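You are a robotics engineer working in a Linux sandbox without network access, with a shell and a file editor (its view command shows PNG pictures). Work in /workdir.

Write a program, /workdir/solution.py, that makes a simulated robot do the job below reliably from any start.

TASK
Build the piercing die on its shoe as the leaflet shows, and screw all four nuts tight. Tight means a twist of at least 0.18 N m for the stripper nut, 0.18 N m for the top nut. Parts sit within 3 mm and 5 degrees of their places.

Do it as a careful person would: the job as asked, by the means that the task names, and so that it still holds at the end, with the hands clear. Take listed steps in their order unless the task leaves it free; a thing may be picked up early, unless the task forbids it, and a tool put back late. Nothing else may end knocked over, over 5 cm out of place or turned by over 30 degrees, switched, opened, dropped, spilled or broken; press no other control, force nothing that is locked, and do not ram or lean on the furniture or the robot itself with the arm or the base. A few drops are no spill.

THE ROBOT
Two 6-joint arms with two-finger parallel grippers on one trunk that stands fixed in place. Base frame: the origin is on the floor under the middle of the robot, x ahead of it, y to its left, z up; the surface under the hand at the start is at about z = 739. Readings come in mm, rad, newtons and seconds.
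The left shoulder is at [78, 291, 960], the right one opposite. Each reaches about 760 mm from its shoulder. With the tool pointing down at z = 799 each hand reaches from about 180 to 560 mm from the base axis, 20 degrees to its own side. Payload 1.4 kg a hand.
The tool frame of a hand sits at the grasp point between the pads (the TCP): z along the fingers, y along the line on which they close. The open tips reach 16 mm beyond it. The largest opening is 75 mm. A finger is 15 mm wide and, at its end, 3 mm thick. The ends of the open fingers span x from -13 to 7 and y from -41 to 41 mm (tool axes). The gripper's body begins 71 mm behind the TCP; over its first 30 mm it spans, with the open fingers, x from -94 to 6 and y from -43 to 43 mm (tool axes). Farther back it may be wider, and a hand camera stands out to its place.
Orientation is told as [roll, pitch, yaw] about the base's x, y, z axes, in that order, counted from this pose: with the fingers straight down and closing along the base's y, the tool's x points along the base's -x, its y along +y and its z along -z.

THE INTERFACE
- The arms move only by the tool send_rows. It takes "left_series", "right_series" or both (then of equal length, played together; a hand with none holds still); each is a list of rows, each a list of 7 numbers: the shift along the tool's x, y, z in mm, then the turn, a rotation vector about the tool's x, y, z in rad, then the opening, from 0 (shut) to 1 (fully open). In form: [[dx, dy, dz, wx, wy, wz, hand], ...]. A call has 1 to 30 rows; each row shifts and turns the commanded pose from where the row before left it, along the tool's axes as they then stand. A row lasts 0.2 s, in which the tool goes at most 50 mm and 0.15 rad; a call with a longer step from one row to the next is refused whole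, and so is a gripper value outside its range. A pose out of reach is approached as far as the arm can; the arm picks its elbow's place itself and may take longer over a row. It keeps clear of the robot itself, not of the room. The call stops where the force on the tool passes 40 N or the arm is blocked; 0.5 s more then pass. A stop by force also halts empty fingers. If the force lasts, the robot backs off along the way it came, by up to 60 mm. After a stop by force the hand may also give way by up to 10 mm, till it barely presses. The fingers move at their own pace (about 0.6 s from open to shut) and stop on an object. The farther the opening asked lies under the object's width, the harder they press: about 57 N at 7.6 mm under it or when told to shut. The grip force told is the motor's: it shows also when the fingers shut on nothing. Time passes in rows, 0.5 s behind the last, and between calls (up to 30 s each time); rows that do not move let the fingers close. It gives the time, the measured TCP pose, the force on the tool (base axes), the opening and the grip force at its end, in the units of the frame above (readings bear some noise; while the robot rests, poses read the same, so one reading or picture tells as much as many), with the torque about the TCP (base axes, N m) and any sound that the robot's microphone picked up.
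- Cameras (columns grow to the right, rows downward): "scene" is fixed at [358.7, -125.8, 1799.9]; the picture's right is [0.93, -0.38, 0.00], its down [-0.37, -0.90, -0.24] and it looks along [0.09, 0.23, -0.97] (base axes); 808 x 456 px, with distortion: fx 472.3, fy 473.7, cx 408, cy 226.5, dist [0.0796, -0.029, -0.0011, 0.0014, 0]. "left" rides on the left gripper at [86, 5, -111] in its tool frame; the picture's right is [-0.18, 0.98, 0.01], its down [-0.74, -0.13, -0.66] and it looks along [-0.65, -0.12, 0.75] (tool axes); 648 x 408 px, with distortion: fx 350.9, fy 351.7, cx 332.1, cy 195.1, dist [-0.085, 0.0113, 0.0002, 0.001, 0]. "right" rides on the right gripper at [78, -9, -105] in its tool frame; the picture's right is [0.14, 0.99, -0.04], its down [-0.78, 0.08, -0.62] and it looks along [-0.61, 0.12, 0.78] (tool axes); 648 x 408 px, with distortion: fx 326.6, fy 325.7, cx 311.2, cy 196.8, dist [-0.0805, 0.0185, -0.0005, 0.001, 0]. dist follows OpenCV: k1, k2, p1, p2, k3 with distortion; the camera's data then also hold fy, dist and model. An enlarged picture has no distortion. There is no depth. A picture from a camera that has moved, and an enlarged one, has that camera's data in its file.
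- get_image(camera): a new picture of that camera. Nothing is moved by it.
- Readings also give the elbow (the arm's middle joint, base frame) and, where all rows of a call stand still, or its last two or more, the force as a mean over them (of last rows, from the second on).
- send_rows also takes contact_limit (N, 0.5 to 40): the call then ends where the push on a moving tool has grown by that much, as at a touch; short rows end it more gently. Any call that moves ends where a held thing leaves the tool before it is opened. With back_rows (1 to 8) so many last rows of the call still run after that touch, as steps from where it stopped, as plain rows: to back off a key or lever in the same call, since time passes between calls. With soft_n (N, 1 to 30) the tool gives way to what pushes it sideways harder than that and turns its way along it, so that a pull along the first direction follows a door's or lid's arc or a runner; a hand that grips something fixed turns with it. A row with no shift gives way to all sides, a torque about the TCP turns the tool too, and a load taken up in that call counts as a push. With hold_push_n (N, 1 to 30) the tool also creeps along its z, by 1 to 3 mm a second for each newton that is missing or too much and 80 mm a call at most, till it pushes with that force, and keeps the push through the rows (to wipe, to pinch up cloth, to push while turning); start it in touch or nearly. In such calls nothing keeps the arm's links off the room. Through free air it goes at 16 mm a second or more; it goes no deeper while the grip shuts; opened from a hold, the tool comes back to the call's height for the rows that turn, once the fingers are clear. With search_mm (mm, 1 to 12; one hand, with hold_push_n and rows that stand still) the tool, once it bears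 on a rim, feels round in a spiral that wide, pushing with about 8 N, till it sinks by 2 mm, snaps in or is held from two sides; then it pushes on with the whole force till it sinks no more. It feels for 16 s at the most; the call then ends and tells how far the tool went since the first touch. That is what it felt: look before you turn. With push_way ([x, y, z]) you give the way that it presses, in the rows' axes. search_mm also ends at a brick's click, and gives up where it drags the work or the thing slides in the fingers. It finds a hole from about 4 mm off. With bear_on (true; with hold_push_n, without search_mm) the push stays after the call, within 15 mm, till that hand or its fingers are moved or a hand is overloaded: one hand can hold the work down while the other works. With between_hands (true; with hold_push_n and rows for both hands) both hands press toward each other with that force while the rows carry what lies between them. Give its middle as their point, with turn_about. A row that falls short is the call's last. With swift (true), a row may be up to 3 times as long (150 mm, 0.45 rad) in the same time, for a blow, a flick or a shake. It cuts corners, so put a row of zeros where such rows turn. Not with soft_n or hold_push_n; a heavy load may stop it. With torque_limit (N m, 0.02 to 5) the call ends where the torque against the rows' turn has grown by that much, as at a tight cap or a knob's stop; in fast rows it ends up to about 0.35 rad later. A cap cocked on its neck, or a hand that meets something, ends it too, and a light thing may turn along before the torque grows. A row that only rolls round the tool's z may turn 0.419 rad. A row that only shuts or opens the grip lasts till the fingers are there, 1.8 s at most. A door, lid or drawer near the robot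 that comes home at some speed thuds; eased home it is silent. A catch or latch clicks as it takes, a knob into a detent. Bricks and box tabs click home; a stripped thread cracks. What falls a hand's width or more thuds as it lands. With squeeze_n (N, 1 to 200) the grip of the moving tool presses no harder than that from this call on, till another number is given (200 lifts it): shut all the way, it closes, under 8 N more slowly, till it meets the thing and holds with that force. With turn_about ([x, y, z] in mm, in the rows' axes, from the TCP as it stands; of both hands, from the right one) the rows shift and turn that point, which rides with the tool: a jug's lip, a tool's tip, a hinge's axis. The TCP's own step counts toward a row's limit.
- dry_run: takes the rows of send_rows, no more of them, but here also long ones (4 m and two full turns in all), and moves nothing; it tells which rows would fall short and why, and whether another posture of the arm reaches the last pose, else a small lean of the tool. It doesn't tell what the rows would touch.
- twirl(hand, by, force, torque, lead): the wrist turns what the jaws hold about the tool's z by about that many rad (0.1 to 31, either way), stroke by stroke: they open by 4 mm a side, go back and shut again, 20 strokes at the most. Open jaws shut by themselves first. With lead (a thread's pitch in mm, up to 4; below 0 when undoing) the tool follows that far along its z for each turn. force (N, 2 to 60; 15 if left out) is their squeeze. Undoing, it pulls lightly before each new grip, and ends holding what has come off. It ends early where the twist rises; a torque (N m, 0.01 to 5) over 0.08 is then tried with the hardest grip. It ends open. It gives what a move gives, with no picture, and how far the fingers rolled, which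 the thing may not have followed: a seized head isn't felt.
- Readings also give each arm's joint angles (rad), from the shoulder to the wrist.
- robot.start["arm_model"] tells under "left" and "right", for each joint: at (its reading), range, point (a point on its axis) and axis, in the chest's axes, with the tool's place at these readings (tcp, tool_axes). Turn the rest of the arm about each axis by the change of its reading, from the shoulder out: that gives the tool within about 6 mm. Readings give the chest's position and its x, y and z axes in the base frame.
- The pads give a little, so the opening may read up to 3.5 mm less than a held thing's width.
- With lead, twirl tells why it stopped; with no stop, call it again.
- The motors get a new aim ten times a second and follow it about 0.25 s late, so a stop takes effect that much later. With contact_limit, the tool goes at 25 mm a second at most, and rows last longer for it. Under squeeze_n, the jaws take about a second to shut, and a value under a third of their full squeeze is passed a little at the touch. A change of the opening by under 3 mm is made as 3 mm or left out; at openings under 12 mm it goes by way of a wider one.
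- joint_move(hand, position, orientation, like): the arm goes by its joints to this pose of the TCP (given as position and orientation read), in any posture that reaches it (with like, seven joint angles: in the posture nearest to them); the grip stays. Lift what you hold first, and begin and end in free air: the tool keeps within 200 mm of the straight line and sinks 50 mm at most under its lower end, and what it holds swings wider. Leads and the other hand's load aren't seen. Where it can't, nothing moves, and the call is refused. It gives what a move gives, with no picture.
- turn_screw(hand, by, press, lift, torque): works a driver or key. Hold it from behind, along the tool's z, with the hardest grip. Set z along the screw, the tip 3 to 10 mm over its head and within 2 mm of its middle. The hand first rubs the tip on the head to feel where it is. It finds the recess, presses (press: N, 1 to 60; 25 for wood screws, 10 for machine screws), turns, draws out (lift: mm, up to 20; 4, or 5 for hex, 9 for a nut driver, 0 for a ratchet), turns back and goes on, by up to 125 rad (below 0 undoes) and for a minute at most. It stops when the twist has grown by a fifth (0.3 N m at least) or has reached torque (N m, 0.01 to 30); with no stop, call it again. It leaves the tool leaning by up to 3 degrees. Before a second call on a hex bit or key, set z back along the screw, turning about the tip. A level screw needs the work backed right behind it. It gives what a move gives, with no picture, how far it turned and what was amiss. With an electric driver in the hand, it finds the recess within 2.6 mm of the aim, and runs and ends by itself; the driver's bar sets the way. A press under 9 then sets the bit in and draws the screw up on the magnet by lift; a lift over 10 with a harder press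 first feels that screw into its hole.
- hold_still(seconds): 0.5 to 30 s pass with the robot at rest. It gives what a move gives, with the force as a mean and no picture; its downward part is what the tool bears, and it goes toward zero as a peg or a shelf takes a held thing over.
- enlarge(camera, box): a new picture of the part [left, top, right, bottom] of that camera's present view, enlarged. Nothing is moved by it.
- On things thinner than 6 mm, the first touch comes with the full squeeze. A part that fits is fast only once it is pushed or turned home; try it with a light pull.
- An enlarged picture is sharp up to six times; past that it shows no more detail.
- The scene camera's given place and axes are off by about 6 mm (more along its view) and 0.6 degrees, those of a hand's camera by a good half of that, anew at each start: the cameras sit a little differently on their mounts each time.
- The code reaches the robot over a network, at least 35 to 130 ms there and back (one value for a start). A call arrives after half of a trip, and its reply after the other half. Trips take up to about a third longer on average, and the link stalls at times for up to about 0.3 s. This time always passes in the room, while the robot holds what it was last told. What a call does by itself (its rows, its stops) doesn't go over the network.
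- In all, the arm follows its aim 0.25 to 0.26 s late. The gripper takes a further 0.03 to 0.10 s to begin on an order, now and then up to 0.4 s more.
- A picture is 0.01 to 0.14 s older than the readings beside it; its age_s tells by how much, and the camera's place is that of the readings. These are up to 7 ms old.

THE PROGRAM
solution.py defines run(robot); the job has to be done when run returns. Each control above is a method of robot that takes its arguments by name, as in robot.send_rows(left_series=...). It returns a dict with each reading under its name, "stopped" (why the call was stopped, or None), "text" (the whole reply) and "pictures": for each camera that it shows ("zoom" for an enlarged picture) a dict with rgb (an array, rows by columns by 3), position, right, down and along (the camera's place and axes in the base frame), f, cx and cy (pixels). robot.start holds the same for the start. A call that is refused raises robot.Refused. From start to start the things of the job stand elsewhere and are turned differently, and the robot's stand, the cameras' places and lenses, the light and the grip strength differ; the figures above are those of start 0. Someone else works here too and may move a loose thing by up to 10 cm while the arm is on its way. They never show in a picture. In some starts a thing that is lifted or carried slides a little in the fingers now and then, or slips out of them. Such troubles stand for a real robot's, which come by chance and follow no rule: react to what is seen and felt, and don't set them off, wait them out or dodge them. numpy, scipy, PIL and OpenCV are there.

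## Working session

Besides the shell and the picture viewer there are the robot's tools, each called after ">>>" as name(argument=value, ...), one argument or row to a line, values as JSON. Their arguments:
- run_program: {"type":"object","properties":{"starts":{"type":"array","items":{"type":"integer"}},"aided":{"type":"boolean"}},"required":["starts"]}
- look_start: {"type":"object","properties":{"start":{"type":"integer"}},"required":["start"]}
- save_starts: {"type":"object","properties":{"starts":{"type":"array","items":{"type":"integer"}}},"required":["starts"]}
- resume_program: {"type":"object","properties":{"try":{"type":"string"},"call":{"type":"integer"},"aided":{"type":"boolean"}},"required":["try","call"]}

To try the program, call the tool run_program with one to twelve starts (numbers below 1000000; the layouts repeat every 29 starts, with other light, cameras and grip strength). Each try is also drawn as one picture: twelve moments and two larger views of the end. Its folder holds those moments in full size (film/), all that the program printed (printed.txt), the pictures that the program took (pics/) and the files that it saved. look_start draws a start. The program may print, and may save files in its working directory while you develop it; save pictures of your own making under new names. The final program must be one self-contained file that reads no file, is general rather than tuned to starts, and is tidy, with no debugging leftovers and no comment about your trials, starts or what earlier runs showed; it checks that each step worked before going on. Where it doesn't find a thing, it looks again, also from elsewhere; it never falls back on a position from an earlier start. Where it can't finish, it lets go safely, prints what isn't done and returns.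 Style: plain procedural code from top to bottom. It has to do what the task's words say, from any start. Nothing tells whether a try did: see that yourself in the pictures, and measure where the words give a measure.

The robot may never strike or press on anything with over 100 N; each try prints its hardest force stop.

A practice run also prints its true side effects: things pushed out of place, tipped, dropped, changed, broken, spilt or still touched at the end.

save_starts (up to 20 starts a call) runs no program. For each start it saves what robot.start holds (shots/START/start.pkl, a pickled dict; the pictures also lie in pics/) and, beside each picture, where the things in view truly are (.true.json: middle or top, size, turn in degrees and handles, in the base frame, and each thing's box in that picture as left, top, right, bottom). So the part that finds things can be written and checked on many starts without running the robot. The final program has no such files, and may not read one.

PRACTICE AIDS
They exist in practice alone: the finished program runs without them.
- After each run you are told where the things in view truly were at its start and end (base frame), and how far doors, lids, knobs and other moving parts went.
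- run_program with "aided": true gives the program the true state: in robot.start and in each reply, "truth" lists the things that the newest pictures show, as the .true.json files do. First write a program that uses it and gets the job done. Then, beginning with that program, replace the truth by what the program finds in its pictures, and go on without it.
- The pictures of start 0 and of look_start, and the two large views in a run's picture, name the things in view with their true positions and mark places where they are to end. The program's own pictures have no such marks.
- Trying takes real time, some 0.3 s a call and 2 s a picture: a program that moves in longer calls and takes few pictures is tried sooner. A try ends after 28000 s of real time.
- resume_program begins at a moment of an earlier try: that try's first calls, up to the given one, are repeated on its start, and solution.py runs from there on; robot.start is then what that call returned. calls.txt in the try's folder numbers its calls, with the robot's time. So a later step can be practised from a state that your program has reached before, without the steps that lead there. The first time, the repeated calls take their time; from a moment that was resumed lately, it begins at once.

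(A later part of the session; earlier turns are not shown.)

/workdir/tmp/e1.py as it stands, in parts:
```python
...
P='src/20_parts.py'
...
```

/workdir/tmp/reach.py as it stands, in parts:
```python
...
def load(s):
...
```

View /workdir/runs/072_start212/film.png

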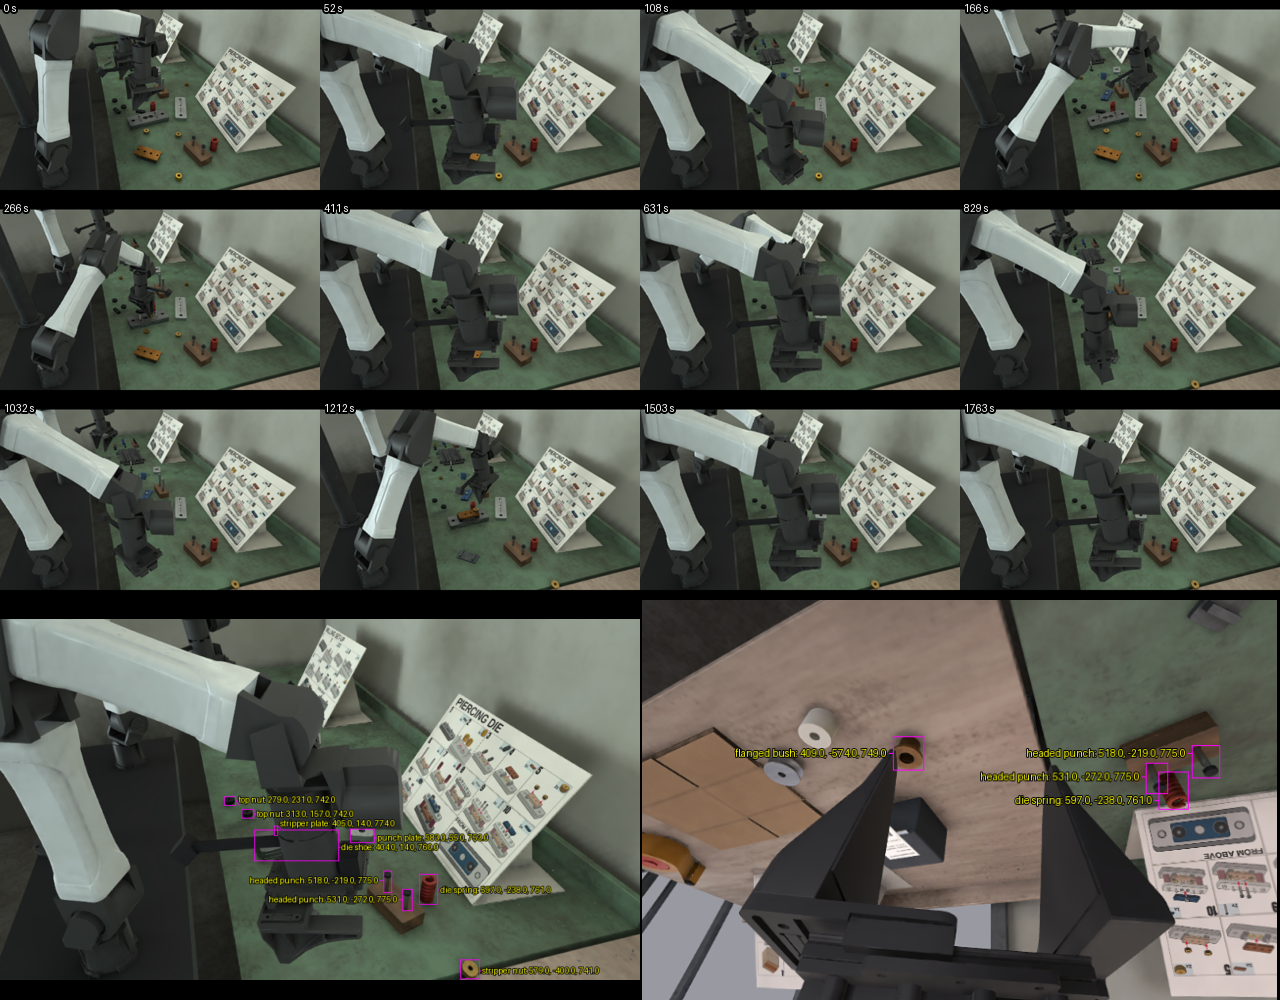

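```bash
cd /workdir && sed -n 1,330p src/70_handle.py
```

```text
# --------------------------------------------------------- handling parts

SWINGS = (0, -.12, .12, -.25, .25)      # by how much a part may have swung between the pads


def steer(arm, goal, tolerance=1.5, tries=3):
    """Brings the tool itself, not only its aim, to a goal nearby; gives how far off it stays."""
    for attempt in range(tries):
        miss = difference(arm.pose, goal)
        if length(miss[:3]) < tolerance and length(miss[3:]) < .012 * tolerance or attempt and length(arm.force) > 25:
            break
        if glide(arm, stepped(arm.aim, miss * (.7 if attempt else 1)))['stopped']:
            break
    return length(difference(arm.pose, goal)[:3])


def lower(arm, distance, step=4.):
    glide(arm, shifted(arm.aim, -distance * UP), step, rest=2)


def push_of(arm):
    return arm.force[2] - arm.tare


def ease(arm, force):
    """Takes back the push on the work till it is at most that."""
    for _ in range(4):
        if push_of(arm) > force:
            lower(arm, -max(2, (push_of(arm) - force + 2) / 1.5))


def rise_clear(arm):
    """Draws the fingers straight up till they are over all that stands near them."""
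    tip = carry(arm.aim, TIP)
    tops = [top_of(thing) for thing in world.things if length((middle_of(thing) - tip)[:2]) < thing.shape.radius + 40]
    glide(arm, within_reach(arm, shifted(arm.aim, (max(tops + [tip[2]]) + 20 - tip[2]) * UP)))


def let_go(arm, gap=7.):
    arm.held = None
    ease(arm, 5)
    set_grip(arm, arm.width + gap)


def clear_enough(fit, thing):
    """Whether a fit shows the thing; bright rods mirror their surroundings and show less of their outline."""
    return fit.count > 12 and fit.share > (.22 if thing.kind in RACKS else .38)


def best_fit(view, thing, spread, reach, shifts=()):
    """Seeks a thing near its expected pose, also at the given shifts from it, and fits its edges.
    A plate that fits poorly may be off by one of its holes, so it is tried further along, too.
    """
    starts = [search_picture(view, thing, reach, depths=[depth]) for depth in ((1, .97, 1.03) if reach > 10 else (1,))]
    starts += [shifted(thing.pose, shift) for shift in shifts]
    found = max((fit_thing([view], thing, spread, start=start) for start in starts), key=lambda fit: fit.share)
    if thing.shape.radius > 40 and found.share < .55:
        expected, centre, needed = thing.pose, found.pose, max(found.share + .12, .5)
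        for along in np.array([-24, -12, 12, 24]) * world.scale:
            thing.pose = centre @ frame([along, 0, 0])
            other = fit_thing([view], thing, spread, start=search_picture(view, thing, 6))
            if other.share > max(needed, found.share) and other.count > .7 * found.count:
                found = other
        thing.pose = expected
    return found


def locate(arm, thing, reach, floor=-4.):
    """Measures a thing that lies free, no lower than a floor over the bench. Its lean is known, though a long thing shows the camera's."""
    view = look_at(arm, thing, box_corners(thing, reach + 2))
    if thing.kind in RACKS and lean_of(thing.pose) > .6:        # it mirrors the bench along its edges
        if match_patch(view, thing, reach, (0, -.2, .2)) < .3:
            raise Missing(thing)
    else:
        sway = .015 if thing.shape.radius > 40 else 1e-4
        found = best_fit(view, thing, [reach, reach, 3, sway, sway, .1], reach)
        if not clear_enough(found, thing):
            raise Missing(thing)
        thing.pose = turned(found.pose, difference(found.pose, thing.pose)[3:] * [1, 1, 0])
    thing.pose = at_height(thing.pose, view, thing.pose[2, 3] + max(0, world.table + floor - box_corners(thing)[:, 2].min()))


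def grip_part(grasp):
    """Brings the fingers round a part by sight and shuts them; if that fails, they are drawn up open."""
    arm, thing, start = grasp.arm, grasp.thing, grasp.thing.pose
    park(other_arm(arm))
    over = top_of(thing) - carry(thing.pose @ grasp.frame, TIP)[2]
    arm.grip, arm.tare = grasp.opening, 0.
    travel(arm, shifted(thing.pose @ grasp.frame, (over + 30) * UP))
    try:
        for reach, height in ((22, over + 5), (5, 0)):
            locate(arm, thing, reach)
            steer(arm, within_reach(arm, shifted(thing.pose @ grasp.frame, height * UP)), 2.5)
        floor = -4.
        if (arm.pose - thing.pose @ grasp.frame)[2, 3] > 2.5 and push_of(arm) > 9:     # the fingers feel where the bench is
            ease(arm, 7)
            floor = min(carry(arm.pose, TIP)[2] - world.table, 14)
        with suppress(Missing):
            locate(arm, thing, 5, floor)
        if steer(arm, thing.pose @ grasp.frame, 1.4, 8) > 3:
            raise Unfinished('the fingers do not get round the %s' % thing.kind)
        hold = inverse(arm.pose) @ thing.pose
        set_grip(arm, 0, squeeze_n=200)
        if not -5 < arm.opening - grasp.width < 2 or arm.opening < .5 * grasp.width:
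            raise Missing(thing)
    except (Missing, Unfinished):
        thing.pose = start
        set_grip(arm, grasp.opening)
        rise_clear(arm)
        raise
    arm.held, arm.hold, arm.width = thing, between_pads(hold, grasp), grasp.width


def lift_part(arm):
    glide(arm, shifted(arm.aim, lift_for(arm.held) * UP), 8, rest=2)
    check_hold(arm)


def between_pads(hold, grasp):
    """A part's pose in the tool's frame once the pads have closed on it and lined it up."""
    point = carry(grasp.frame, TIP)
    normal = hold[:3, :3] @ grasp.frame[:3, 1]
    hold = turned(hold, np.cross(normal, [0, 1, 0]), carry(hold, point))
    return shifted(hold, [0, -carry(hold, point)[1], 0])


def eye_of(arm):
    return (arm.pose @ arm.mount)[:3, 3]


def hold_at(arm, pose):
    arm.hold, arm.held.pose = inverse(arm.pose) @ pose, pose


def pads_of(arm):
    return arm.pose @ frame([0, 0, 12])


def check_hold(arm, free=True):
    """Looks at the held part and takes note where it has slid or swung in the fingers; more widely if it hangs free.
    Gives the share of its outline that shows.
    """
    thing, expected, pads = arm.held, arm.held.pose, pads_of(arm)
    sliding = free and thing.shape.plain and lean_of(expected) < .5     # a long rod can slide far along its axis
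    corners = box_corners(thing, 8)
    view = look_at(arm, thing, np.vstack([corners, corners - 25 * sliding * UP]))
    about = level(pads) if sliding else pads
    found = fit_thing([view], thing, [.7, .7, .7 + 3 * sliding, .01, .015, .01], start=search_picture(view, thing, 4 if free else 1.5), about=about)
    overhang = (inverse(expected) @ pads)[2, 3] - thing.shape.grips[0][2] * world.scale
    slides = [(slid, 0) for slid in (-7, 7, 14, 21, 28, 35) if sliding and overhang + slid > 1]
    for slid, swung in slides + [(0, swung) for swung in SWINGS if thing.shape.dangles or free and found.share < .55]:
        thing.pose = turned(expected @ frame(-slid * UP), swung * pads[:3, 1], pads[:3, 3])
        spread = [.7, .7, 4, .01, .03, .01] if slid else [2, .7, 2, .02, .06, .02]
        other = fit_thing([view], thing, spread, start=search_picture(view, thing, 4 if slid else 9), about=about)
        if other.share > found.share + .06 and other.count > .7 * found.count:
            found = other
    thing.pose = expected
    if clear_enough(found, thing) and edge_shift(view, thing, found.pose) > .4:
        sight = unit(pads[:3, 3] - eye_of(arm))
        doubtful = sight * [1, 1, not sliding]
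        slid = carry(found.pose @ inverse(expected), pads[:3, 3]) - pads[:3, 3]
        hold_at(arm, shifted(found.pose, -(.8 if free else 1) * (slid @ doubtful) / (sight @ doubtful) * sight))
    return found.share


def side_view(arm, known, sought):
    """A picture of two things from the other hand, its pose set right by the known one; None if that hand doesn't see it."""
    if other_arm(arm).watching:
        view = look(other_arm(arm), np.vstack([box_corners(known, 12), box_corners(sought, 12)]))
        view.hands.append((arm.pose, arm.opening))
        found = best_fit(view, known, [15, 15, 15, .02, .02, .02], 20)
        if clear_enough(found, known):
            view.pose = known.pose @ inverse(found.pose) @ view.pose
            return view


def cross_check_hold(arm, base):
    """Measures the held part against the die with the cameras of both hands; tells whether that worked."""
    thing, expected, pads = arm.held, arm.held.pose, pads_of(arm)
    side = side_view(arm, base, thing)
    if not side:
        return False
    views = [look_at(arm, thing, box_corners(thing, 8)), prepared(side, thing.kind, length(middle_of(thing) - side.pose[:3, 3]))]
    fits = []
    for swung in SWINGS:
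        thing.pose = turned(expected, swung * pads[:3, 1], pads[:3, 3])
        fits.append(fit_thing(views, thing, [3, 1, 3, .03, .1, .03], (5, 3, 1.5, .8), about=pads))
    found = max(fits, key=lambda fit: (fit.share - .3) * fit.count)
    hold_at(arm, found.pose if clear_enough(found, thing) else expected)
    return clear_enough(found, thing)


def cross_sight_die(arm, base):
    """Measures the die against the held part that hides it, with the other hand's camera."""
    side = side_view(arm, arm.held, base)
    if side:
        move_die(base, level(base.pose))
        away = unit((middle_of(base) - side.pose[:3, 3]) * [1, 1, 0])
        found = best_fit(side, base, [10, 10, 3, .008, .008, .02], 18, np.outer(np.arange(-12, 13, 4), away))
        if clear_enough(found, base):
            move_die(base, found.pose)


def set_down(arm, goal):
    """Lowers the held part onto the bench till it bears, and lets go."""
    thing = arm.held
    park(other_arm(arm))
    lowest = carry(goal @ inverse(thing.pose), box_corners(thing))[:, 2].min()
    travel(arm, shifted(goal @ inverse(arm.hold), (world.table + 14 - lowest) * UP))
    lower(arm, 3)
    arm.tare = arm.force[2]
    for _ in range(17 if thing.shape.plain else 9):
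        if push_of(arm) < 5:
            lower(arm, 4)
    check_hold(arm)
    if lean_of(thing.pose) < .2:
        hold_at(arm, level(thing.pose))
    let_go(arm, 18)
    thing.pose = shifted(thing.pose, max(0, world.table - 4 - box_corners(thing)[:, 2].min()) * UP)
    rise_clear(arm)


def sight_die(arm, base, reach=7., sway=.006):
    """Measures the part that the next one goes on, and with it all that is built so far; tells whether it shows."""
    start, fits = standing(base), []
    view = look(arm, box_corners(base, reach + 2))
    for yaw in (0, -.07, .07, -.14, .14, -.21) if reach > 10 else (0,):
        if not any(fit.share > .55 for fit in fits):
            move_die(base, turned(start, yaw * UP))
            fits.append(best_fit(view, base, [reach, reach, 3, sway, sway, .004 * reach], reach))
    found = max(fits, key=lambda fit: fit.share)
    move_die(base, found.pose if clear_enough(found, base) else start)
    return clear_enough(found, base)


def reach_die(arm, base, goal):
    """Takes the hand to a pose, given as a function, from which it sees the die; seeks the die if it does not."""
    for _ in range(2):
        travel(arm, goal())
        if sight_die(arm, base, 18):
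            return
        find_die(base, arm)
    raise Unfinished('the %s does not show from the hand' % base.kind)


def approach(arm, base, entry):
    """Carries the held part over its place, by way of a stop at the side if it hides the die."""
    thing = arm.held
    over = lambda: shifted(level(base.pose) @ entry @ inverse(arm.hold), 18 * UP)
    aside = 60 * (thing.shape.radius > 40) * np.sign(over()[:3, 1] @ (SHOULDERS[arm.hand] - over()[:3, 3]))
    if lean_of(over()) < np.pi - TILTS[-1] - .1 or trunk_room(arm, over()[None], arm.width)[0] < 0:
        raise Unfinished('the %s has swung too far in the fingers' % thing.kind)
    park(other_arm(arm))
    reach_die(arm, base, lambda: over() @ frame([0, aside, 0]))
    if check_hold(arm) < .33 and thing.kind == 'guide pillar':      # it may hang by its very end
        hold_at(arm, shifted(thing.pose, min(pads_of(arm)[2, 3] + 5 - top_of(thing), 0) * UP))
        raise Unfinished('the %s hangs askew in the fingers' % thing.kind)
    if aside:
        glide(arm, stepped(over(), difference(arm.pose, arm.aim)), 10)


def post_watcher(worker, place):
    arm = other_arm(worker)
    lookout = best_lookout(arm, worker, place)
    if lookout is not None:
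        with suppress(Unfinished):
            travel(arm, lookout)
            arm.watching = True


def peck(arm, line, top, bottom, sway):
    """Lifts the part to a height on a line and sets it down along it, taking up the arm's slack from one side."""
    side = sway * np.cross(UP, unit((line[:3, 3] - SHOULDERS[arm.hand]) * [1, 1, 0]))
    lifted = shifted(arm.aim, max(0, line[2, 3] + top - 2 - arm.aim[2, 3]) * UP)
    path = [arm.aim, lifted, shifted(line, top * UP + side), shifted(line, (top - 4) * UP), shifted(line, bottom * UP)]
    play(arm, paced(path, 6, .1), 2)


def hides_die(thing):
    return thing.shape.radius > 60


def miss_of(arm, base, seat, free=False):
    """The move that would take the held part to its seat, by sight. With one camera, some doubt stays along its line of sight."""
    arm.doubt = 0.
    if hides_die(arm.held):
        check_hold(arm, free)
        cross_sight_die(arm, base)
    else:
        if not sight_die(arm, base):
            ease(arm, 6)
            if not sight_die(arm, base, 18, .02):
                raise Unfinished('the %s is out of sight' % base.kind)
        if not cross_check_hold(arm, base):
            check_hold(arm, free)
            arm.doubt = 4.
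    return difference(arm.held.pose, base.pose @ seat)


def on_axis(arm, miss):
    """A miss, with the doubt along the line of sight used to bring the part as near to its axis as may be."""
    sight = unit(arm.held.pose[:3, 3] - eye_of(arm))
    return miss[:3] - np.clip(miss[:2] @ sight[:2] / (sight[:2] @ sight[:2] + .01), -arm.doubt, arm.doubt) * sight


def bear_down(arm, force, floor, beyond=12.):
    """Lowers the hand till it pushes with a force, or is so far beyond the floor: the tool's height at which the free way should end."""
    for _ in range(14):
        free = arm.pose[2, 3] - floor
        if push_of(arm) > force or arm.force[2] > 32 or free < -beyond:
            break
        way = min(max(free + 2, (force + 2 - push_of(arm)) / 1.8), free + beyond + 1)
        lower(arm, np.clip(way, 2, 3 + (32 - max(push_of(arm), arm.force[2])) / 4))


def push_home(arm, base, seat, step):
    """Slides the held part down to its seat, no harder than it takes; gives what it still misses.
    Fingers that hold a part by its very top stop short of the die.
    """
    for force in sorted({min(step.push, limit) for limit in (10, 18, 28)}):
        if push_of(arm) < force - 3 or force == step.push:
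            bear_down(arm, force, (base.pose @ seat @ inverse(arm.hold))[2, 3], -1.5 if arm.held.shape.dangles else 12)
            ease(arm, 22)
            miss = miss_of(arm, base, seat)
            if -on_axis(arm, miss)[2] < step.slack:
                break
    return miss
```

```bash
cd /workdir && ls -l --time-style=+%H:%M -d runs/072_*/calls.txt | awk '{print $6,$7}' | tr '\n' ' '; echo; sed -n '/^def view_over/,/^def move_die/p' src/55_survey.py; sed -n '/^def off_bench/,/^def /p;/^def free_spots/,/^def /p;/^def best_spot/,/^def /p;/^def pose_costs/,/^def /p' src/*.py; grep -n "^TILTS" src/*.py; grep -n "world.bench" src/*.py; python3 dev/tl.py 072_start213 930 981; echo; python3 dev/tl.py 072_start212 480 560
```

```text
00:00 runs/072_start212/calls.txt 00:00 runs/072_start213/calls.txt 00:00 runs/072_start214/calls.txt 00:00 runs/072_start215/calls.txt 00:00 runs/072_start216/calls.txt 00:00 runs/072_start217/calls.txt 00:00 runs/072_start218/calls.txt 00:00 runs/072_start219/calls.txt 00:00 runs/072_start220/calls.txt 00:00 runs/072_start221/calls.txt 00:00 runs/072_start222/calls.txt 00:00 runs/072_start223/calls.txt 
def view_over(place, height=165., tilt=0., arm=None, turn=0.):
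    """Takes a hand to where its camera sees a place, with about that tilt and turned by about that much either way."""
    arm = arm or min(arms.values(), key=lambda arm: length(place - SHOULDERS[arm.hand]))
    poses = np.array([upright(place, yaw) for yaw in YAWS])[:, None] @ [viewpoint(arm, np.zeros(3), 0, tilt, height) for tilt in TILTS]
    ahead = .5 * bearing(arm, place) if place[0] > 330 else -1.3 * np.sign(SHOULDERS[arm.hand][1])
    turns = abs(wrapped(YAWS - (yaw_of(arm.pose) if turn else ahead)))
    costs = pose_costs(arm, poses, 0, 0, obstacles(arm.held)) + shade_costs(arm, poses, place)
    costs += 8 * (turns[:, None] - turn) ** 2 + 15 * (TILTS - tilt) ** 2
    park(other_arm(arm))
    if np.isinf(costs).all():
        goal = viewpoint(arm, place, bearing(arm, place), .8, height + 40)
    else:
        goal = poses[np.unravel_index(costs.argmin(), costs.shape)]
    arm.grip = 0.
    travel(arm, goal)
    return arm


def views_over(places, height=165., arm=None):
    """Whole views of places, one after the other. In the corners next to the robot the hand looks both ways."""
    for place in places:
        for turn in (0, 2.5) if place[0] <= 330 and abs(place[1]) > 200 else (0,):
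            with suppress(Unfinished):
                yield place, whole_view(view_over(place, height, 0, arm, turn))


def bench_places(shift):
    xs = np.arange(260, 600, 100) + shift
    return [np.array([x, y + shift, world.table]) for row, y in enumerate(range(-400, 401, 160)) for x in xs[::(-1) ** row]]


def places_round(place):
    """Where to look for something that was at a place: there, round it, and then all over the bench."""
    near = [place] + [place + 130 * way for way in PRISM_FACES[:16:3]]
    return [np.r_[np.clip(spot[:2], [230, -520], [680, 520]), world.table] for spot in near] + bench_places(0)


def move_die(base, pose):
def off_bench(points):
    """How far points lie outside the stretch of bench on which the parts were laid out."""
    return (points @ PRISM_FACES[:16].T - world.bench).max(-1)


def pose_costs(arm, poses, opening, rise, things):
def pose_costs(arm, poses, opening, rise, things):
    """How awkward each pose is, and the same one higher by rise; infinite where it cannot be taken."""
    margin = np.minimum(joint_margin(arm, poses), joint_margin(arm, shifted(poses, rise * UP)))
    room, far_room, overhang = np.zeros((3, *margin.shape))
    balls = hand_points(arm, opening)
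    body, fingers = balls[balls[:, 3] > 0], balls[balls[:, 3] == 0]
    usable = (margin > .015) & (poses[..., 2, :3] @ TIP + poses[..., 2, 3] > world.table - .5)
    far_room[usable] = clearance(poses[usable], body, things)
    usable = far_room > 0
    room[usable] = clearance(shifted(poses[usable], 3 * UP), fingers, things, bench=False)
    points = body[:, :3] @ poses[usable][:, :3, :3].transpose(0, 2, 1) + poses[usable][:, None, :3, 3]
    overhang[usable] = ((off_bench(points) + body[:, 3] - .6 * (points[..., 2] - world.table)) * (points[..., 0] > 300)).max(1)
    costs = 6 * np.exp(-margin / .07) + 10 * np.exp(-room / 2.5) + 6 * np.exp(-far_room / 6) + np.clip(overhang / 15 - 3, 0, 4)
    costs[usable] += np.maximum(25 - trunk_room(arm, poses[usable], opening), 0)
    return np.where(room > .5, costs + world.variety * world.chance.random(costs.shape), np.inf)


def shade_costs(arm, poses, place):
def free_spots(thing, radius=0.):
    """Upright poses on the bench at which a thing, or a disc of that radius, keeps clear of all others, and their room."""
    long, wide, corner = np.maximum(solids_of(thing)[0, 2:5], radius)
    places = np.array([(x, y, world.table) for x in range(280, 560, 20) for y in range(-340, 350, 20)])
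    places = places[off_bench(places) < 10 - long / 3]
    poses = np.array([upright(place, yaw) for place in places for yaw in YAWS[:1 if thing.shape.circular or radius else 18:3]])
    rim = np.vstack([outline(0, 0, long * part, wide * part, corner * part, 0, 8)[0] for part in (1, .5)])
    room = clearance(poses, np.c_[rim, np.zeros(len(rim))], obstacles(thing), bench=False)
    return poses[room > 8], room[room > 8]


def best_spot(arm):
def best_spot(arm):
    """Where the held part is best put down."""
    spots, room = free_spots(arm.held)
    turns = np.array([upright((0, 0, 0), yaw) for yaw in YAWS[::6 if arm.held.shape.circular else 18]])
    poses = spots[:, None] @ turns
    costs = pose_costs(arm, poses @ inverse(arm.hold), arm.width + 18, 15, obstacles(arm.held))
    costs += ((length(spots[:, :2, 3] - [410, 0]) - 6 * room) / 50)[:, None]
    if np.isinf(costs).all():
        raise Unfinished('there is no room to put the %s down' % arm.held.kind)
    return poses[np.unravel_index(costs.argmin(), costs.shape)]


def best_relay(thing, goal, rise):
src/60_plan.py:4:TILTS = np.radians(np.arange(-45, 61, 5))
src/55_survey.py:302:    world.bench = (places @ PRISM_FACES[:16].T).max(0)
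src/60_plan.py:23:    return (points @ PRISM_FACES[:16].T - world.bench).max(-1)
 [930:368,163,1012] [931:385,-187,940] 2.6 [933:376,-190,910] [934:368,163,1012] [935:376,-190,910] 2.2 [937:380,-189,903] [938:368,163,1012] [939:380,-189,903] 2.4 [941:376,-188,882] [942:368,163,1012] [943:376,-188,882] [944:376,-188,882] [945:368,163,1012] [946:376,-188,882] 2.2 [948:375,-188,860] [949:368,163,1012] [950:375,-188,860] . [952:368,163,1012] [953:375,-188,860] 2.2 [955:379,-189,835] [956:368,163,1012] [957:379,-189,835] 2.1 [959:385,-187,828] 1.7 [961:383,-188,831] [962:368,162,1012] [963:383,-188,831] 2.4 [965:390,-185,804] [966:368,163,1012] [967:390,-185,804] 2.3 1.9 [970:401,-181,793] [971:368,162,1012] [972:402,-181,793] 2.6 [974:410,-181,773] [975:368,162,1012] [976:410,-181,773] 2.7 [978:409,-181,802] 4.1 6.8 0.9

 [480:519,-191,902] 1.6 1.0 0.9 [484:524,-196,872] 1.1 [486:523,-194,863] 1.0 1.3 1.8 [490:524,-195,875] 3.4 [492:421,-24,932] [493:421,-23,932] 4.7 1.7 [496:424,-27,926] [497:397,374,954] [498:424,-27,926] 2.1 [500:424,-27,915] [501:397,374,954] [502:424,-27,915] 4.8 3.9 1.4 [506:317,-47,912] . 1.4 1.4 1.3 1.6 4.6 [513:441,-10,934] 1.4 1.1 [516:444,-6,922] . . . 1.4 6.6 0.8 3.5 [524:242,94,1031] 2.2 [526:274,67,1014] 6.2 [528:330,96,986] 7.9 [530:311,166,1013] 6.4 [532:275,215,1011] 7.6 4.3 [535:232,-156,996] 3.6 [537:260,-165,993] 4.2 [539:350,-92,989] 8.8 [541:263,-490,1004] 6.5 [543:199,-298,993] 3.4 [545:298,-387,1005] 2.7 [547:349,-376,994] 2.7 [549:425,-369,988] 3.0 [551:424,-261,986] 5.7 [553:369,-236,1002] 4.9 [555:249,-261,995] 5.4 [557:259,-325,1003] 7.4 [559:205,-157,1005] 6.9
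```

```bash
cd /workdir && stat -c '%z %n' runs/072_*/calls.txt | cut -c12-16,37- | tr '\n' ' '; echo; python3 dev/tl.py 072_start213 880 932; sed -n '330,450p' src/70_handle.py; python3 dev/sh.py 4 072_start212 c506 c513 c516 072_start213 c931 c930 c942 c949 c956 c962 c971 c975 c976
```

```text
07:39runs/072_start212/calls.txt 07:54runs/072_start213/calls.txt 08:51runs/072_start214/calls.txt 08:36runs/072_start215/calls.txt 08:38runs/072_start216/calls.txt 08:59runs/072_start217/calls.txt 08:39runs/072_start218/calls.txt 08:52runs/072_start219/calls.txt 09:40runs/072_start220/calls.txt 08:41runs/072_start221/calls.txt 08:51runs/072_start222/calls.txt 08:29runs/072_start223/calls.txt 
 [880:320,147,1011] [881:389,-185,906] 2.6 [883:383,-187,892] [884:320,147,1011] [885:383,-187,892] 2.2 1.8 1.9 [889:382,-186,865] [890:320,147,1011] [891:382,-186,865] 1.7 1.2 1.9 1.6 2.1 1.8 1.5 1.5 1.4 1.9 3.6 2.9 [904:393,-91,959] . . 3.0 [908:433,-379,924] 1.7 [910:438,-381,894] 1.3 [912:438,-380,885] 1.5 2.5 [915:437,-379,918] 4.6 [917:395,-183,987] [918:395,-183,987] 4.0 1.9 [921:397,-184,976] [922:368,163,1012] [923:397,-184,976] 2.3 [925:398,-183,964] [926:368,163,1012] [927:398,-183,964] 2.7 [929:385,-187,940] [930:368,163,1012] [931:385,-187,940] 2.6

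def press_on_top(arm, thing, goal, force):
    """Presses a part that was just let go home with the finger tips, following it down to its goal if it has slid there."""
    lower(arm, carry(arm.aim, TIP)[2] - top_of(thing) - 12, 8)
    set_grip(arm, arm.width / 2)
    arm.tare = arm.force[2]
    bear_down(arm, force, arm.pose[2, 3] - 12 + (goal - thing.pose)[2, 3])
    ease(arm, 12)
    if arm.opening > arm.width / 2 + 2:
        let_go(arm)


def work_in(arm, base, seat, entry, step):
    """Sets the held part on its place again and again, corrected by sight and ever more widely, and slides it down
    wherever it sinks in. A nut is only set on the middle of its stud. Tells whether it worked.
    """
    thing, nut, dangles = arm.held, step.kind.endswith('nut'), arm.held.shape.dangles
    touch = 3 if dangles else min(step.push, 10)
    line = stepped(base.pose @ seat @ inverse(arm.hold), difference(arm.pose, arm.aim))
    miss = difference(thing.pose, base.pose @ seat)
    if -miss[2] > entry + 4:
        arm.tare = arm.force[2]
        peck(arm, line, entry + 16, entry + 7, 3)
        if thing.shape.plain and push_of(arm) > 8:      # it touches already, so it has slid unseen
            gap = (-difference(thing.pose, base.pose @ seat)[2] - entry) * UP
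            hold_at(arm, shifted(thing.pose, -gap))
            line = shifted(line, gap)
            peck(arm, line, entry + 16, entry + 7, 3)
        arm.tare = arm.force[2]
        miss = miss_of(arm, base, seat, True)
        line = shifted(line, (miss[2] + entry + 7) * UP)
    ledge = -miss[2] if -miss[2] < entry - 6 else entry
    depth, stalls = max(touch / 2, 3), 0
    for attempt in range(20):
        inside = ledge < entry
        gain = max(.4, 1 / (1 + attempt / 2), 1 - 2.5 / (length(miss[:2]) + .1))
        turn = gain * miss[3:] * [.5, .5, 0 if thing.shape.circular else 1]
        shift = gain * miss[:3] * [1, 1, 0] / max(1, inside * length(miss[:2]) / 2)
        line = shifted(turned(line, turn, carry(line, arm.hold[:3, 3])), shift)
        way = np.array([np.cos(2.4 * attempt), np.sin(2.4 * attempt), 0])
        scatter = (not inside and not nut) * .6 * np.sqrt(max(attempt - 2, 0)) * way
        rocked = turned(line, inside * .012 * (attempt % 3) * way, carry(line, arm.hold[:3, 3]) + (entry - ledge) * UP)
        hold = arm.hold
        peck(arm, shifted(rocked, scatter), ledge + (5 if inside else 8), ledge - depth, 0 if inside else 3)
        depth = min(depth + np.clip((touch - push_of(arm)) / 3, -2, 2), touch + 3)
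        if push_of(arm) < touch - 3.5 and not dangles:
            lower(arm, 3)
        miss = miss_of(arm, base, seat)
        aside, height = length(on_axis(arm, miss)[:2]), -on_axis(arm, miss)[2]
        sunk = entry - max(height, -miss[2])
        if aside > 6 or lean_of(thing.pose) > .45:
            break
        if nut and length(miss[:2]) < 1.2 and push_of(arm) > 3 and abs(miss[2] + entry) < 2.5:
            return True
        if not nut and (sunk > 4 or aside < 2 and (inside or sunk > 1.7)):
            miss = push_home(arm, base, seat, step)
            height = -on_axis(arm, miss)[2]
            if height < step.slack + min(.25 * stalls, 1.5):
                return True
            ledge, stalls = height if height < entry - 6 else entry, stalls + 1
        if dangles:
            line = line @ hold @ inverse(arm.hold)
            miss[3:] = difference(arm.pose @ hold, base.pose @ seat)[3:]
        sight = thing.pose[:3, 3] - eye_of(arm)
        slide = miss[:3] - on_axis(arm, miss) if ledge < entry else (push_of(arm) > 2.5) * (miss[2] + entry - .3) * sight / sight[2]
        slide *= min(1, arm.doubt / (length(slide) + 1e-6))
        hold_at(arm, shifted(thing.pose, .5 * slide))
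        miss[:3] += scatter - .75 * slide
    return False


def insert(arm, base, seat, entry, step):
    """Takes the held part over its place and works it in, afresh from above if that goes wrong.
    Where one camera is not enough, the other hand looks on from the side.
    """
    thing = arm.held
    for attempt in range(6 if thing.kind in RACKS else 3):
        if attempt or length(difference(thing.pose, base.pose @ seat)[:2]) > 4:
            lift_part(arm)
            approach(arm, base, seat @ frame(entry * UP))
        if attempt == 1 or step.watched:
            post_watcher(arm, (middle_of(base) + middle_of(thing)) / 2)
        with suppress(Unfinished):
            if work_in(arm, base, seat, entry, step):
                return
    raise Unfinished('the %s does not go onto its place' % thing.kind)


def height_on_axis(arm, thing, base, seat, highest):
    """Looks at the die and for a free part on the axis of its seat; gives how high over the seat it is."""
    for reach in (7, 18):
        if sight_die(arm, base, reach):
            thing.pose = base.pose @ seat
            corners = box_corners(thing, 8)
            view = look_at(arm, thing, np.vstack([corners, corners + highest * UP]))
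            fits = [fit_thing([view], thing, [.1, .1, 30, .01, .01, .1], (2, 1.2, .8), shifted(thing.pose, rise * UP))
                    for rise in np.arange(0, highest + 1, 3)]
            found = max(fits, key=lambda fit: (fit.share - .2) * fit.count)
            offset = (inverse(thing.pose) @ found.pose)[:3, 3]
            if clear_enough(found, thing) and length(offset[:2]) < 2.5:
                thing.pose = found.pose
                return offset[2]
    raise Missing(thing)


def look_closely(arm, base, place, height):
    """Looks at a place on the die from another side than the hand has been on, and measures the die; gives the hand."""
    arm = view_over(place, height, .3, arm, .9 if arm else 0)
    if not sight_die(arm, base, 14):
        find_die(base, arm)
    return arm


def inspect(arm, thing, base, seat, entry):
    """Makes sure that a part that was let go is home. The higher its top, the less exactly that shows."""
    top = carry(base.pose @ seat, thing.shape.top * world.scale * UP)
    place = (top + carry(base.pose, [.4 * seat[0, 3], 0, solids_of(base)[0, 6]])) / 2
    limit = 2.3 + ((top[2] - base.pose[2, 3]) / 70) ** 2 + thing.shape.pitch
    look_closely(arm, base, place, 55 + top[2] - place[2])
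    with suppress(Missing):
        if height_on_axis(arm, thing, base, seat, 9) < limit:
```

View /workdir/tmp/a.png

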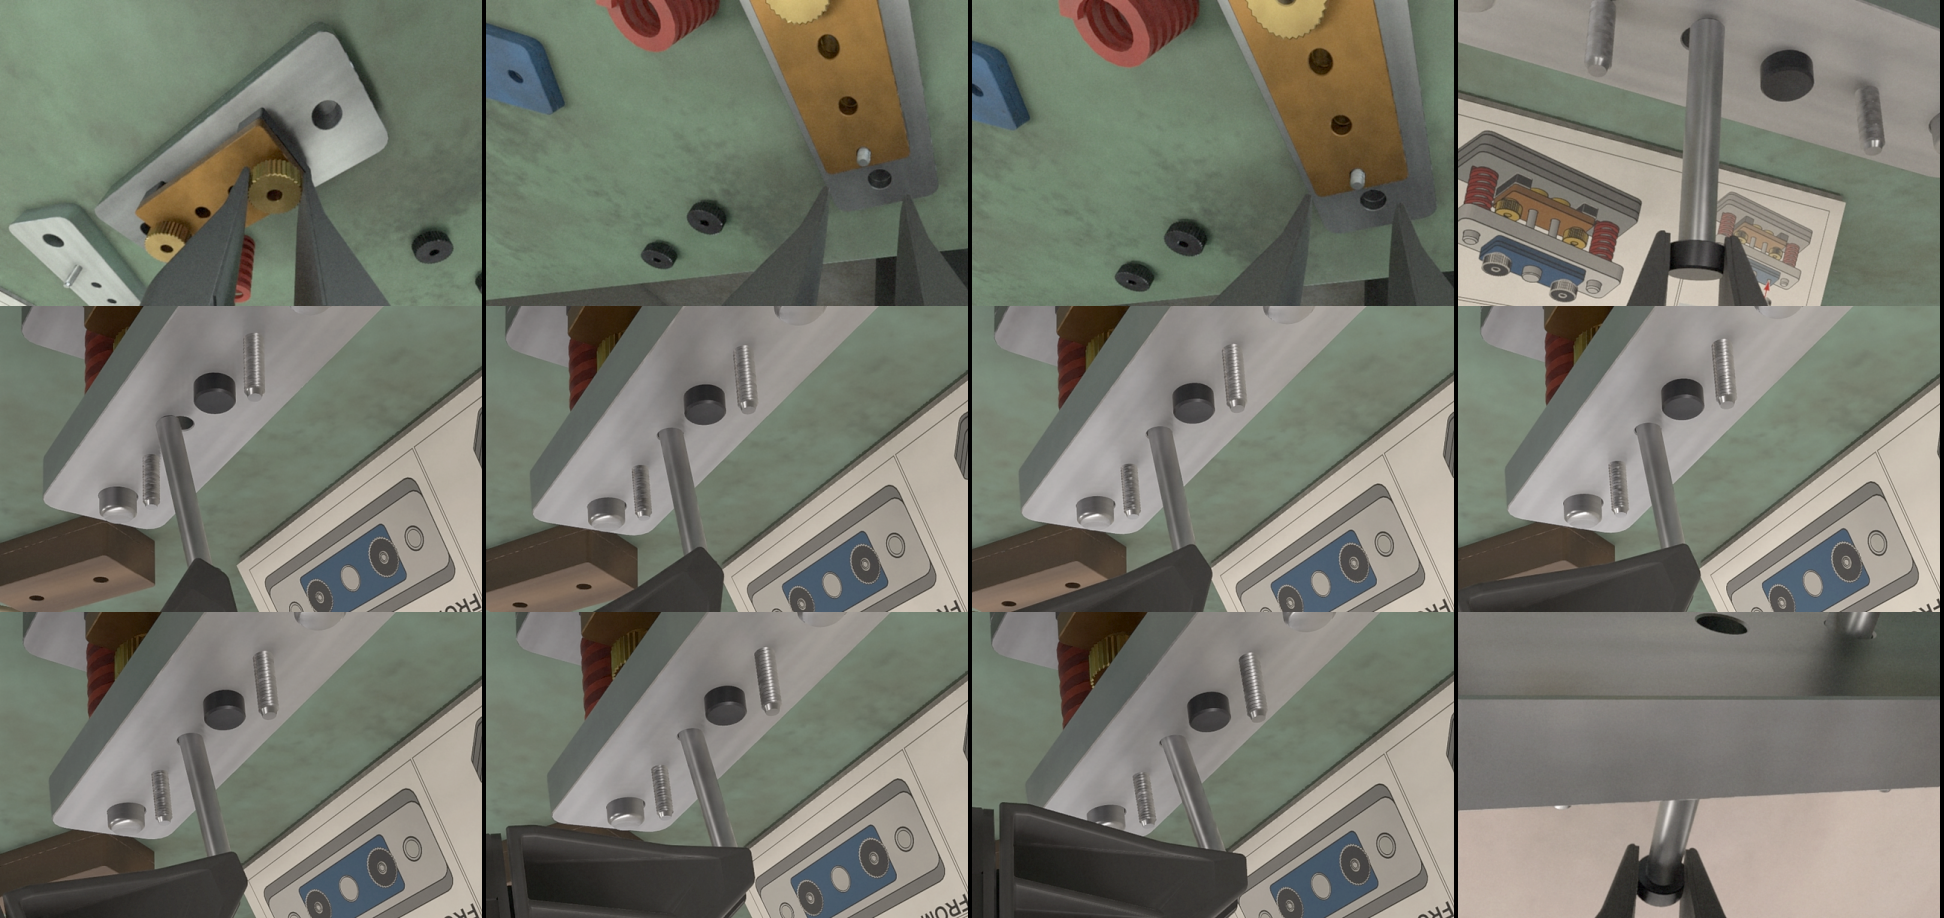

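```bash
cd /workdir && cat > tmp/hp.py <<'E'
import sys,glob,os,json,numpy as np
d='/workdir/runs/'+sys.argv[1];A,B=int(sys.argv[2]),int(sys.argv[3]);hand=sys.argv[4]
F=sorted((f for f in glob.glob(d+'/pics/*[a-z].json') if 'true' not in f),key=lambda f:int(os.path.basename(f).split('_')[0]))[3:]
L=[l.split() for l in open(d+'/calls.txt')];P=dict(zip([int(l[0]) for l in L if l[3]!='send_rows'],F))
print(json.load(open(F[5])).keys())
last=None
for c in range(A,B+1):
    if c in P:
        p=json.load(open(P[c]))
        if p['position']!=last and (p['position'][1]<100): print(c,np.round(p['position'],1),np.round(p['along'],2));last=p['position']
E
python3 tmp/hp.py 072_start213 915 978 right; sed -n '450,570p' src/70_handle.py; python3 dev/sh.py 5 072_start213 c922 c926 c930 c934 c938 c923 c927 c931 c935 c939 072_start212 c497 c501 c502 c506 c507
```

```text
dict_keys(['position', 'right', 'down', 'along', 'f', 'cx', 'cy', 'age_s'])
915 [ 436.6 -379.3  918.4] [ 0.76 -0.12 -0.64]
917 [ 394.9 -183.4  987. ] [ 0.71  0.28 -0.65]
918 [ 394.8 -183.4  987. ] [ 0.71  0.28 -0.65]
921 [ 396.7 -183.9  976.3] [ 0.71  0.27 -0.65]
925 [ 398.1 -183.1  964.2] [ 0.73  0.28 -0.63]
927 [ 398.3 -183.   963.9] [ 0.73  0.28 -0.63]
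929 [ 384.9 -187.2  940.4] [ 0.81  0.31 -0.49]
931 [ 384.9 -187.2  940.3] [ 0.81  0.31 -0.49]
933 [ 375.8 -189.6  910.2] [ 0.89  0.33 -0.33]
937 [ 379.7 -188.9  902.8] [ 0.9   0.33 -0.3 ]
939 [ 379.9 -188.9  902.6] [ 0.9   0.33 -0.3 ]
941 [ 375.8 -188.3  881.9] [ 0.93  0.33 -0.17]
943 [ 375.9 -188.3  881.9] [ 0.93  0.33 -0.17]
944 [ 375.9 -188.2  881.9] [ 0.93  0.33 -0.17]
948 [ 375.1 -188.1  860.2] [ 0.94  0.34 -0.04]
953 [ 375.2 -188.1  860.2] [ 0.94  0.34 -0.04]
955 [ 378.6 -188.7  834.9] [0.93 0.33 0.13]
959 [ 384.8 -187.4  828.2] [0.93 0.33 0.17]
961 [ 382.9 -187.7  831.2] [0.93 0.33 0.15]
963 [ 382.8 -187.8  831.2] [0.93 0.33 0.15]
965 [ 390.3 -184.6  803.6] [0.88 0.33 0.33]
967 [ 390.4 -184.6  803.6] [0.88 0.33 0.33]
970 [ 401.4 -181.1  792.8] [0.86 0.31 0.4 ]
972 [ 401.5 -181.1  792.8] [0.86 0.31 0.4 ]
974 [ 410.4 -180.9  772.8] [0.82 0.31 0.48]
976 [ 410.3 -180.8  772.8] [0.82 0.31 0.48]
978 [ 409.1 -180.6  802.5] [0.8  0.32 0.5 ]
        if height_on_axis(arm, thing, base, seat, 9) < limit:
            return
    if height_on_axis(arm, thing, base, seat, entry + 3) > limit:
        raise Unfinished('the %s does not go home' % thing.kind)


# -------------------------------------------------------------------- nuts

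PITCH = 1.
TIGHT = .18
HOVER = 15.     # by how much the fingers rise to get over a nut
# A stroke: how far it turns in all and in one row, the fingers' squeeze, and the twist at which it stops.
Stroke = namedtuple('Stroke', 'sweep pace squeeze twist')
TIGHTENING = Stroke(.55, .08, 200, .9)


def swing(arm, nut, angle, pace, sink=0., **limits):
    """Turns the hand about a nut's axis."""
    axis = nut.pose[:3, 3] + (arm.aim - arm.pose)[:3, 3]
    parts = gentle(3 + int(abs(angle) / pace))
    return play(arm, [shifted(turned(arm.aim, part * angle * UP, axis), -part * sink * UP) for part in parts], 1, swift=True, **limits)


def nut_on_stud(kind, base, seat):
    """The nut that a close look shows on a stud already, or None."""
    for nut in loose(kind):
        if lies_on_die(nut):
            locate(look_closely(None, base, middle_of(nut), 70), nut, 22)
            if any(length(difference(nut.pose, other.pose)[:2]) < 9 for other in fitted(kind)):
                raise Missing(nut)
            if length(difference(nut.pose, base.pose @ seat)[:2]) < 9:
                return nut


def holds_fast(arm, base, seat, entry):
    """Tells whether the held nut stays on its stud under a light pull; in doubt, whether it does not budge under a second one."""
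    eased = shifted(arm.aim, max(0, push_of(arm)) / 1.5 * UP)
    miss = np.zeros(3)      # unseen, the nut counts as fast, since the die might come up with it
    for pull in (3, 7):
        glide(arm, shifted(eased, pull * UP), 4, rest=2)
        before = miss
        with suppress(Unfinished):
            miss = miss_of(arm, base, seat)[:3]
        if -miss[2] < entry + .5 and length(miss[:2]) < 1.5:
            break
        if -miss[2] > entry + 4 or pull > 3 and length(miss - before) > 1.5:
            return False
    glide(arm, eased, 4, rest=2)
    return True


def start_nut(arm, base, seat, entry, step):
    """Sets the held nut on its stud and turns it till it has taken the thread."""
    nut = arm.held
    for _ in range(6):
        insert(arm, base, seat, entry, step)
        park(other_arm(arm))
        poses = np.array([turned(arm.pose, -angle * UP, nut.pose[:3, 3]) for angle in np.arange(.2, 1.75, .1)])
        room = .1 * np.cumprod(pose_costs(arm, poses, arm.width, 0, obstacles(nut)) < 20).sum()
        swing(arm, nut, -max(room, .8), .12)
        if holds_fast(arm, base, seat, entry):
            return
    raise Unfinished('the %s does not take its thread' % nut.kind)


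def turn_nut(arm, nut, stroke):
    """Grips a nut, turns it clockwise and lets go. Gives the twist at the end of a whole stroke, and whether it was stopped."""
    twist, stopped = 0., False
    set_grip(arm, 0, 1, squeeze_n=stroke.squeeze)
    if abs(arm.opening - arm.width + 1) < 4:
        reply = swing(arm, nut, -stroke.sweep, stroke.pace, PITCH * stroke.sweep / (2 * np.pi), torque_limit=stroke.twist)
        stopped = bool(reply['stopped'])
        if not stopped and length(arm.force) < 20:
            twist = arm.torque[2]
    set_grip(arm, arm.width + 10, 1)
    return twist, stopped


def screw_down(nut, base, seat, entry):
    """Runs a started nut down to its seat with a light grip and tightens it with a hard one; gives the hand that did it.
    The twist counts as far as it exceeds that of the free strokes, which is the joints' friction.
    """
    nut.pose = shifted(base.pose @ seat, (entry - 1) * UP)
    plan = best_strokes(nut)
    if plan.sweep < .6:
        raise Unfinished('there is no room to turn the %s' % nut.kind)
    arm, height, idle, firm = plan.arm, entry - 1, [.05], 0
    stroke = running = Stroke(plan.sweep, .2, 35, .11)
    start = lambda rise: upright(carry(base.pose @ seat, (height + rise) * UP), (stroke.sweep - plan.sweep) / 2) @ plan.frame
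    park(other_arm(arm))
    arm.width = nut.shape.grips[0][3] * world.scale
    reach_die(arm, base, lambda: start(25))
    set_grip(arm, arm.width + 10)
    steer(arm, start(HOVER), 2)
    try:
        for count in range(int(60 / running.sweep) + 16):
            seen = height_on_axis(arm, nut, base, seat, entry + 2)
            height = np.clip(height + (.3 if count else .8) * (seen - height), 0, entry)
            steer(arm, start(HOVER), 4)
            if steer(arm, start(0), 2.2) > 5 or arm.force[2] > 13:
                raise Unfinished('the fingers do not get round the %s' % nut.kind)
            twist, stopped = turn_nut(arm, nut, stroke)
            if 0 < twist < .1:
                idle.append(twist)
            twist -= np.median(idle)
            if stroke is TIGHTENING and seen < 3 and twist > TIGHT + .02:
                firm += 1
                if firm == 3 or twist > TIGHT + .1:
                    return arm
            height = max(0, height - PITCH * stroke.sweep / (2 * np.pi))
            stroke = TIGHTENING if stopped or twist > .1 or seen < 1 and stroke is running else running
            lower(arm, -HOVER, 8)
            swing(arm, nut, (yaw_of(plan.frame) - yaw_of(arm.pose) + .5) % (2 * np.pi) - .5 + (stroke.sweep - plan.sweep) / 2, .25)
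    finally:
        rise_clear(arm)
    raise Unfinished('the %s does not come tight' % nut.kind)
```

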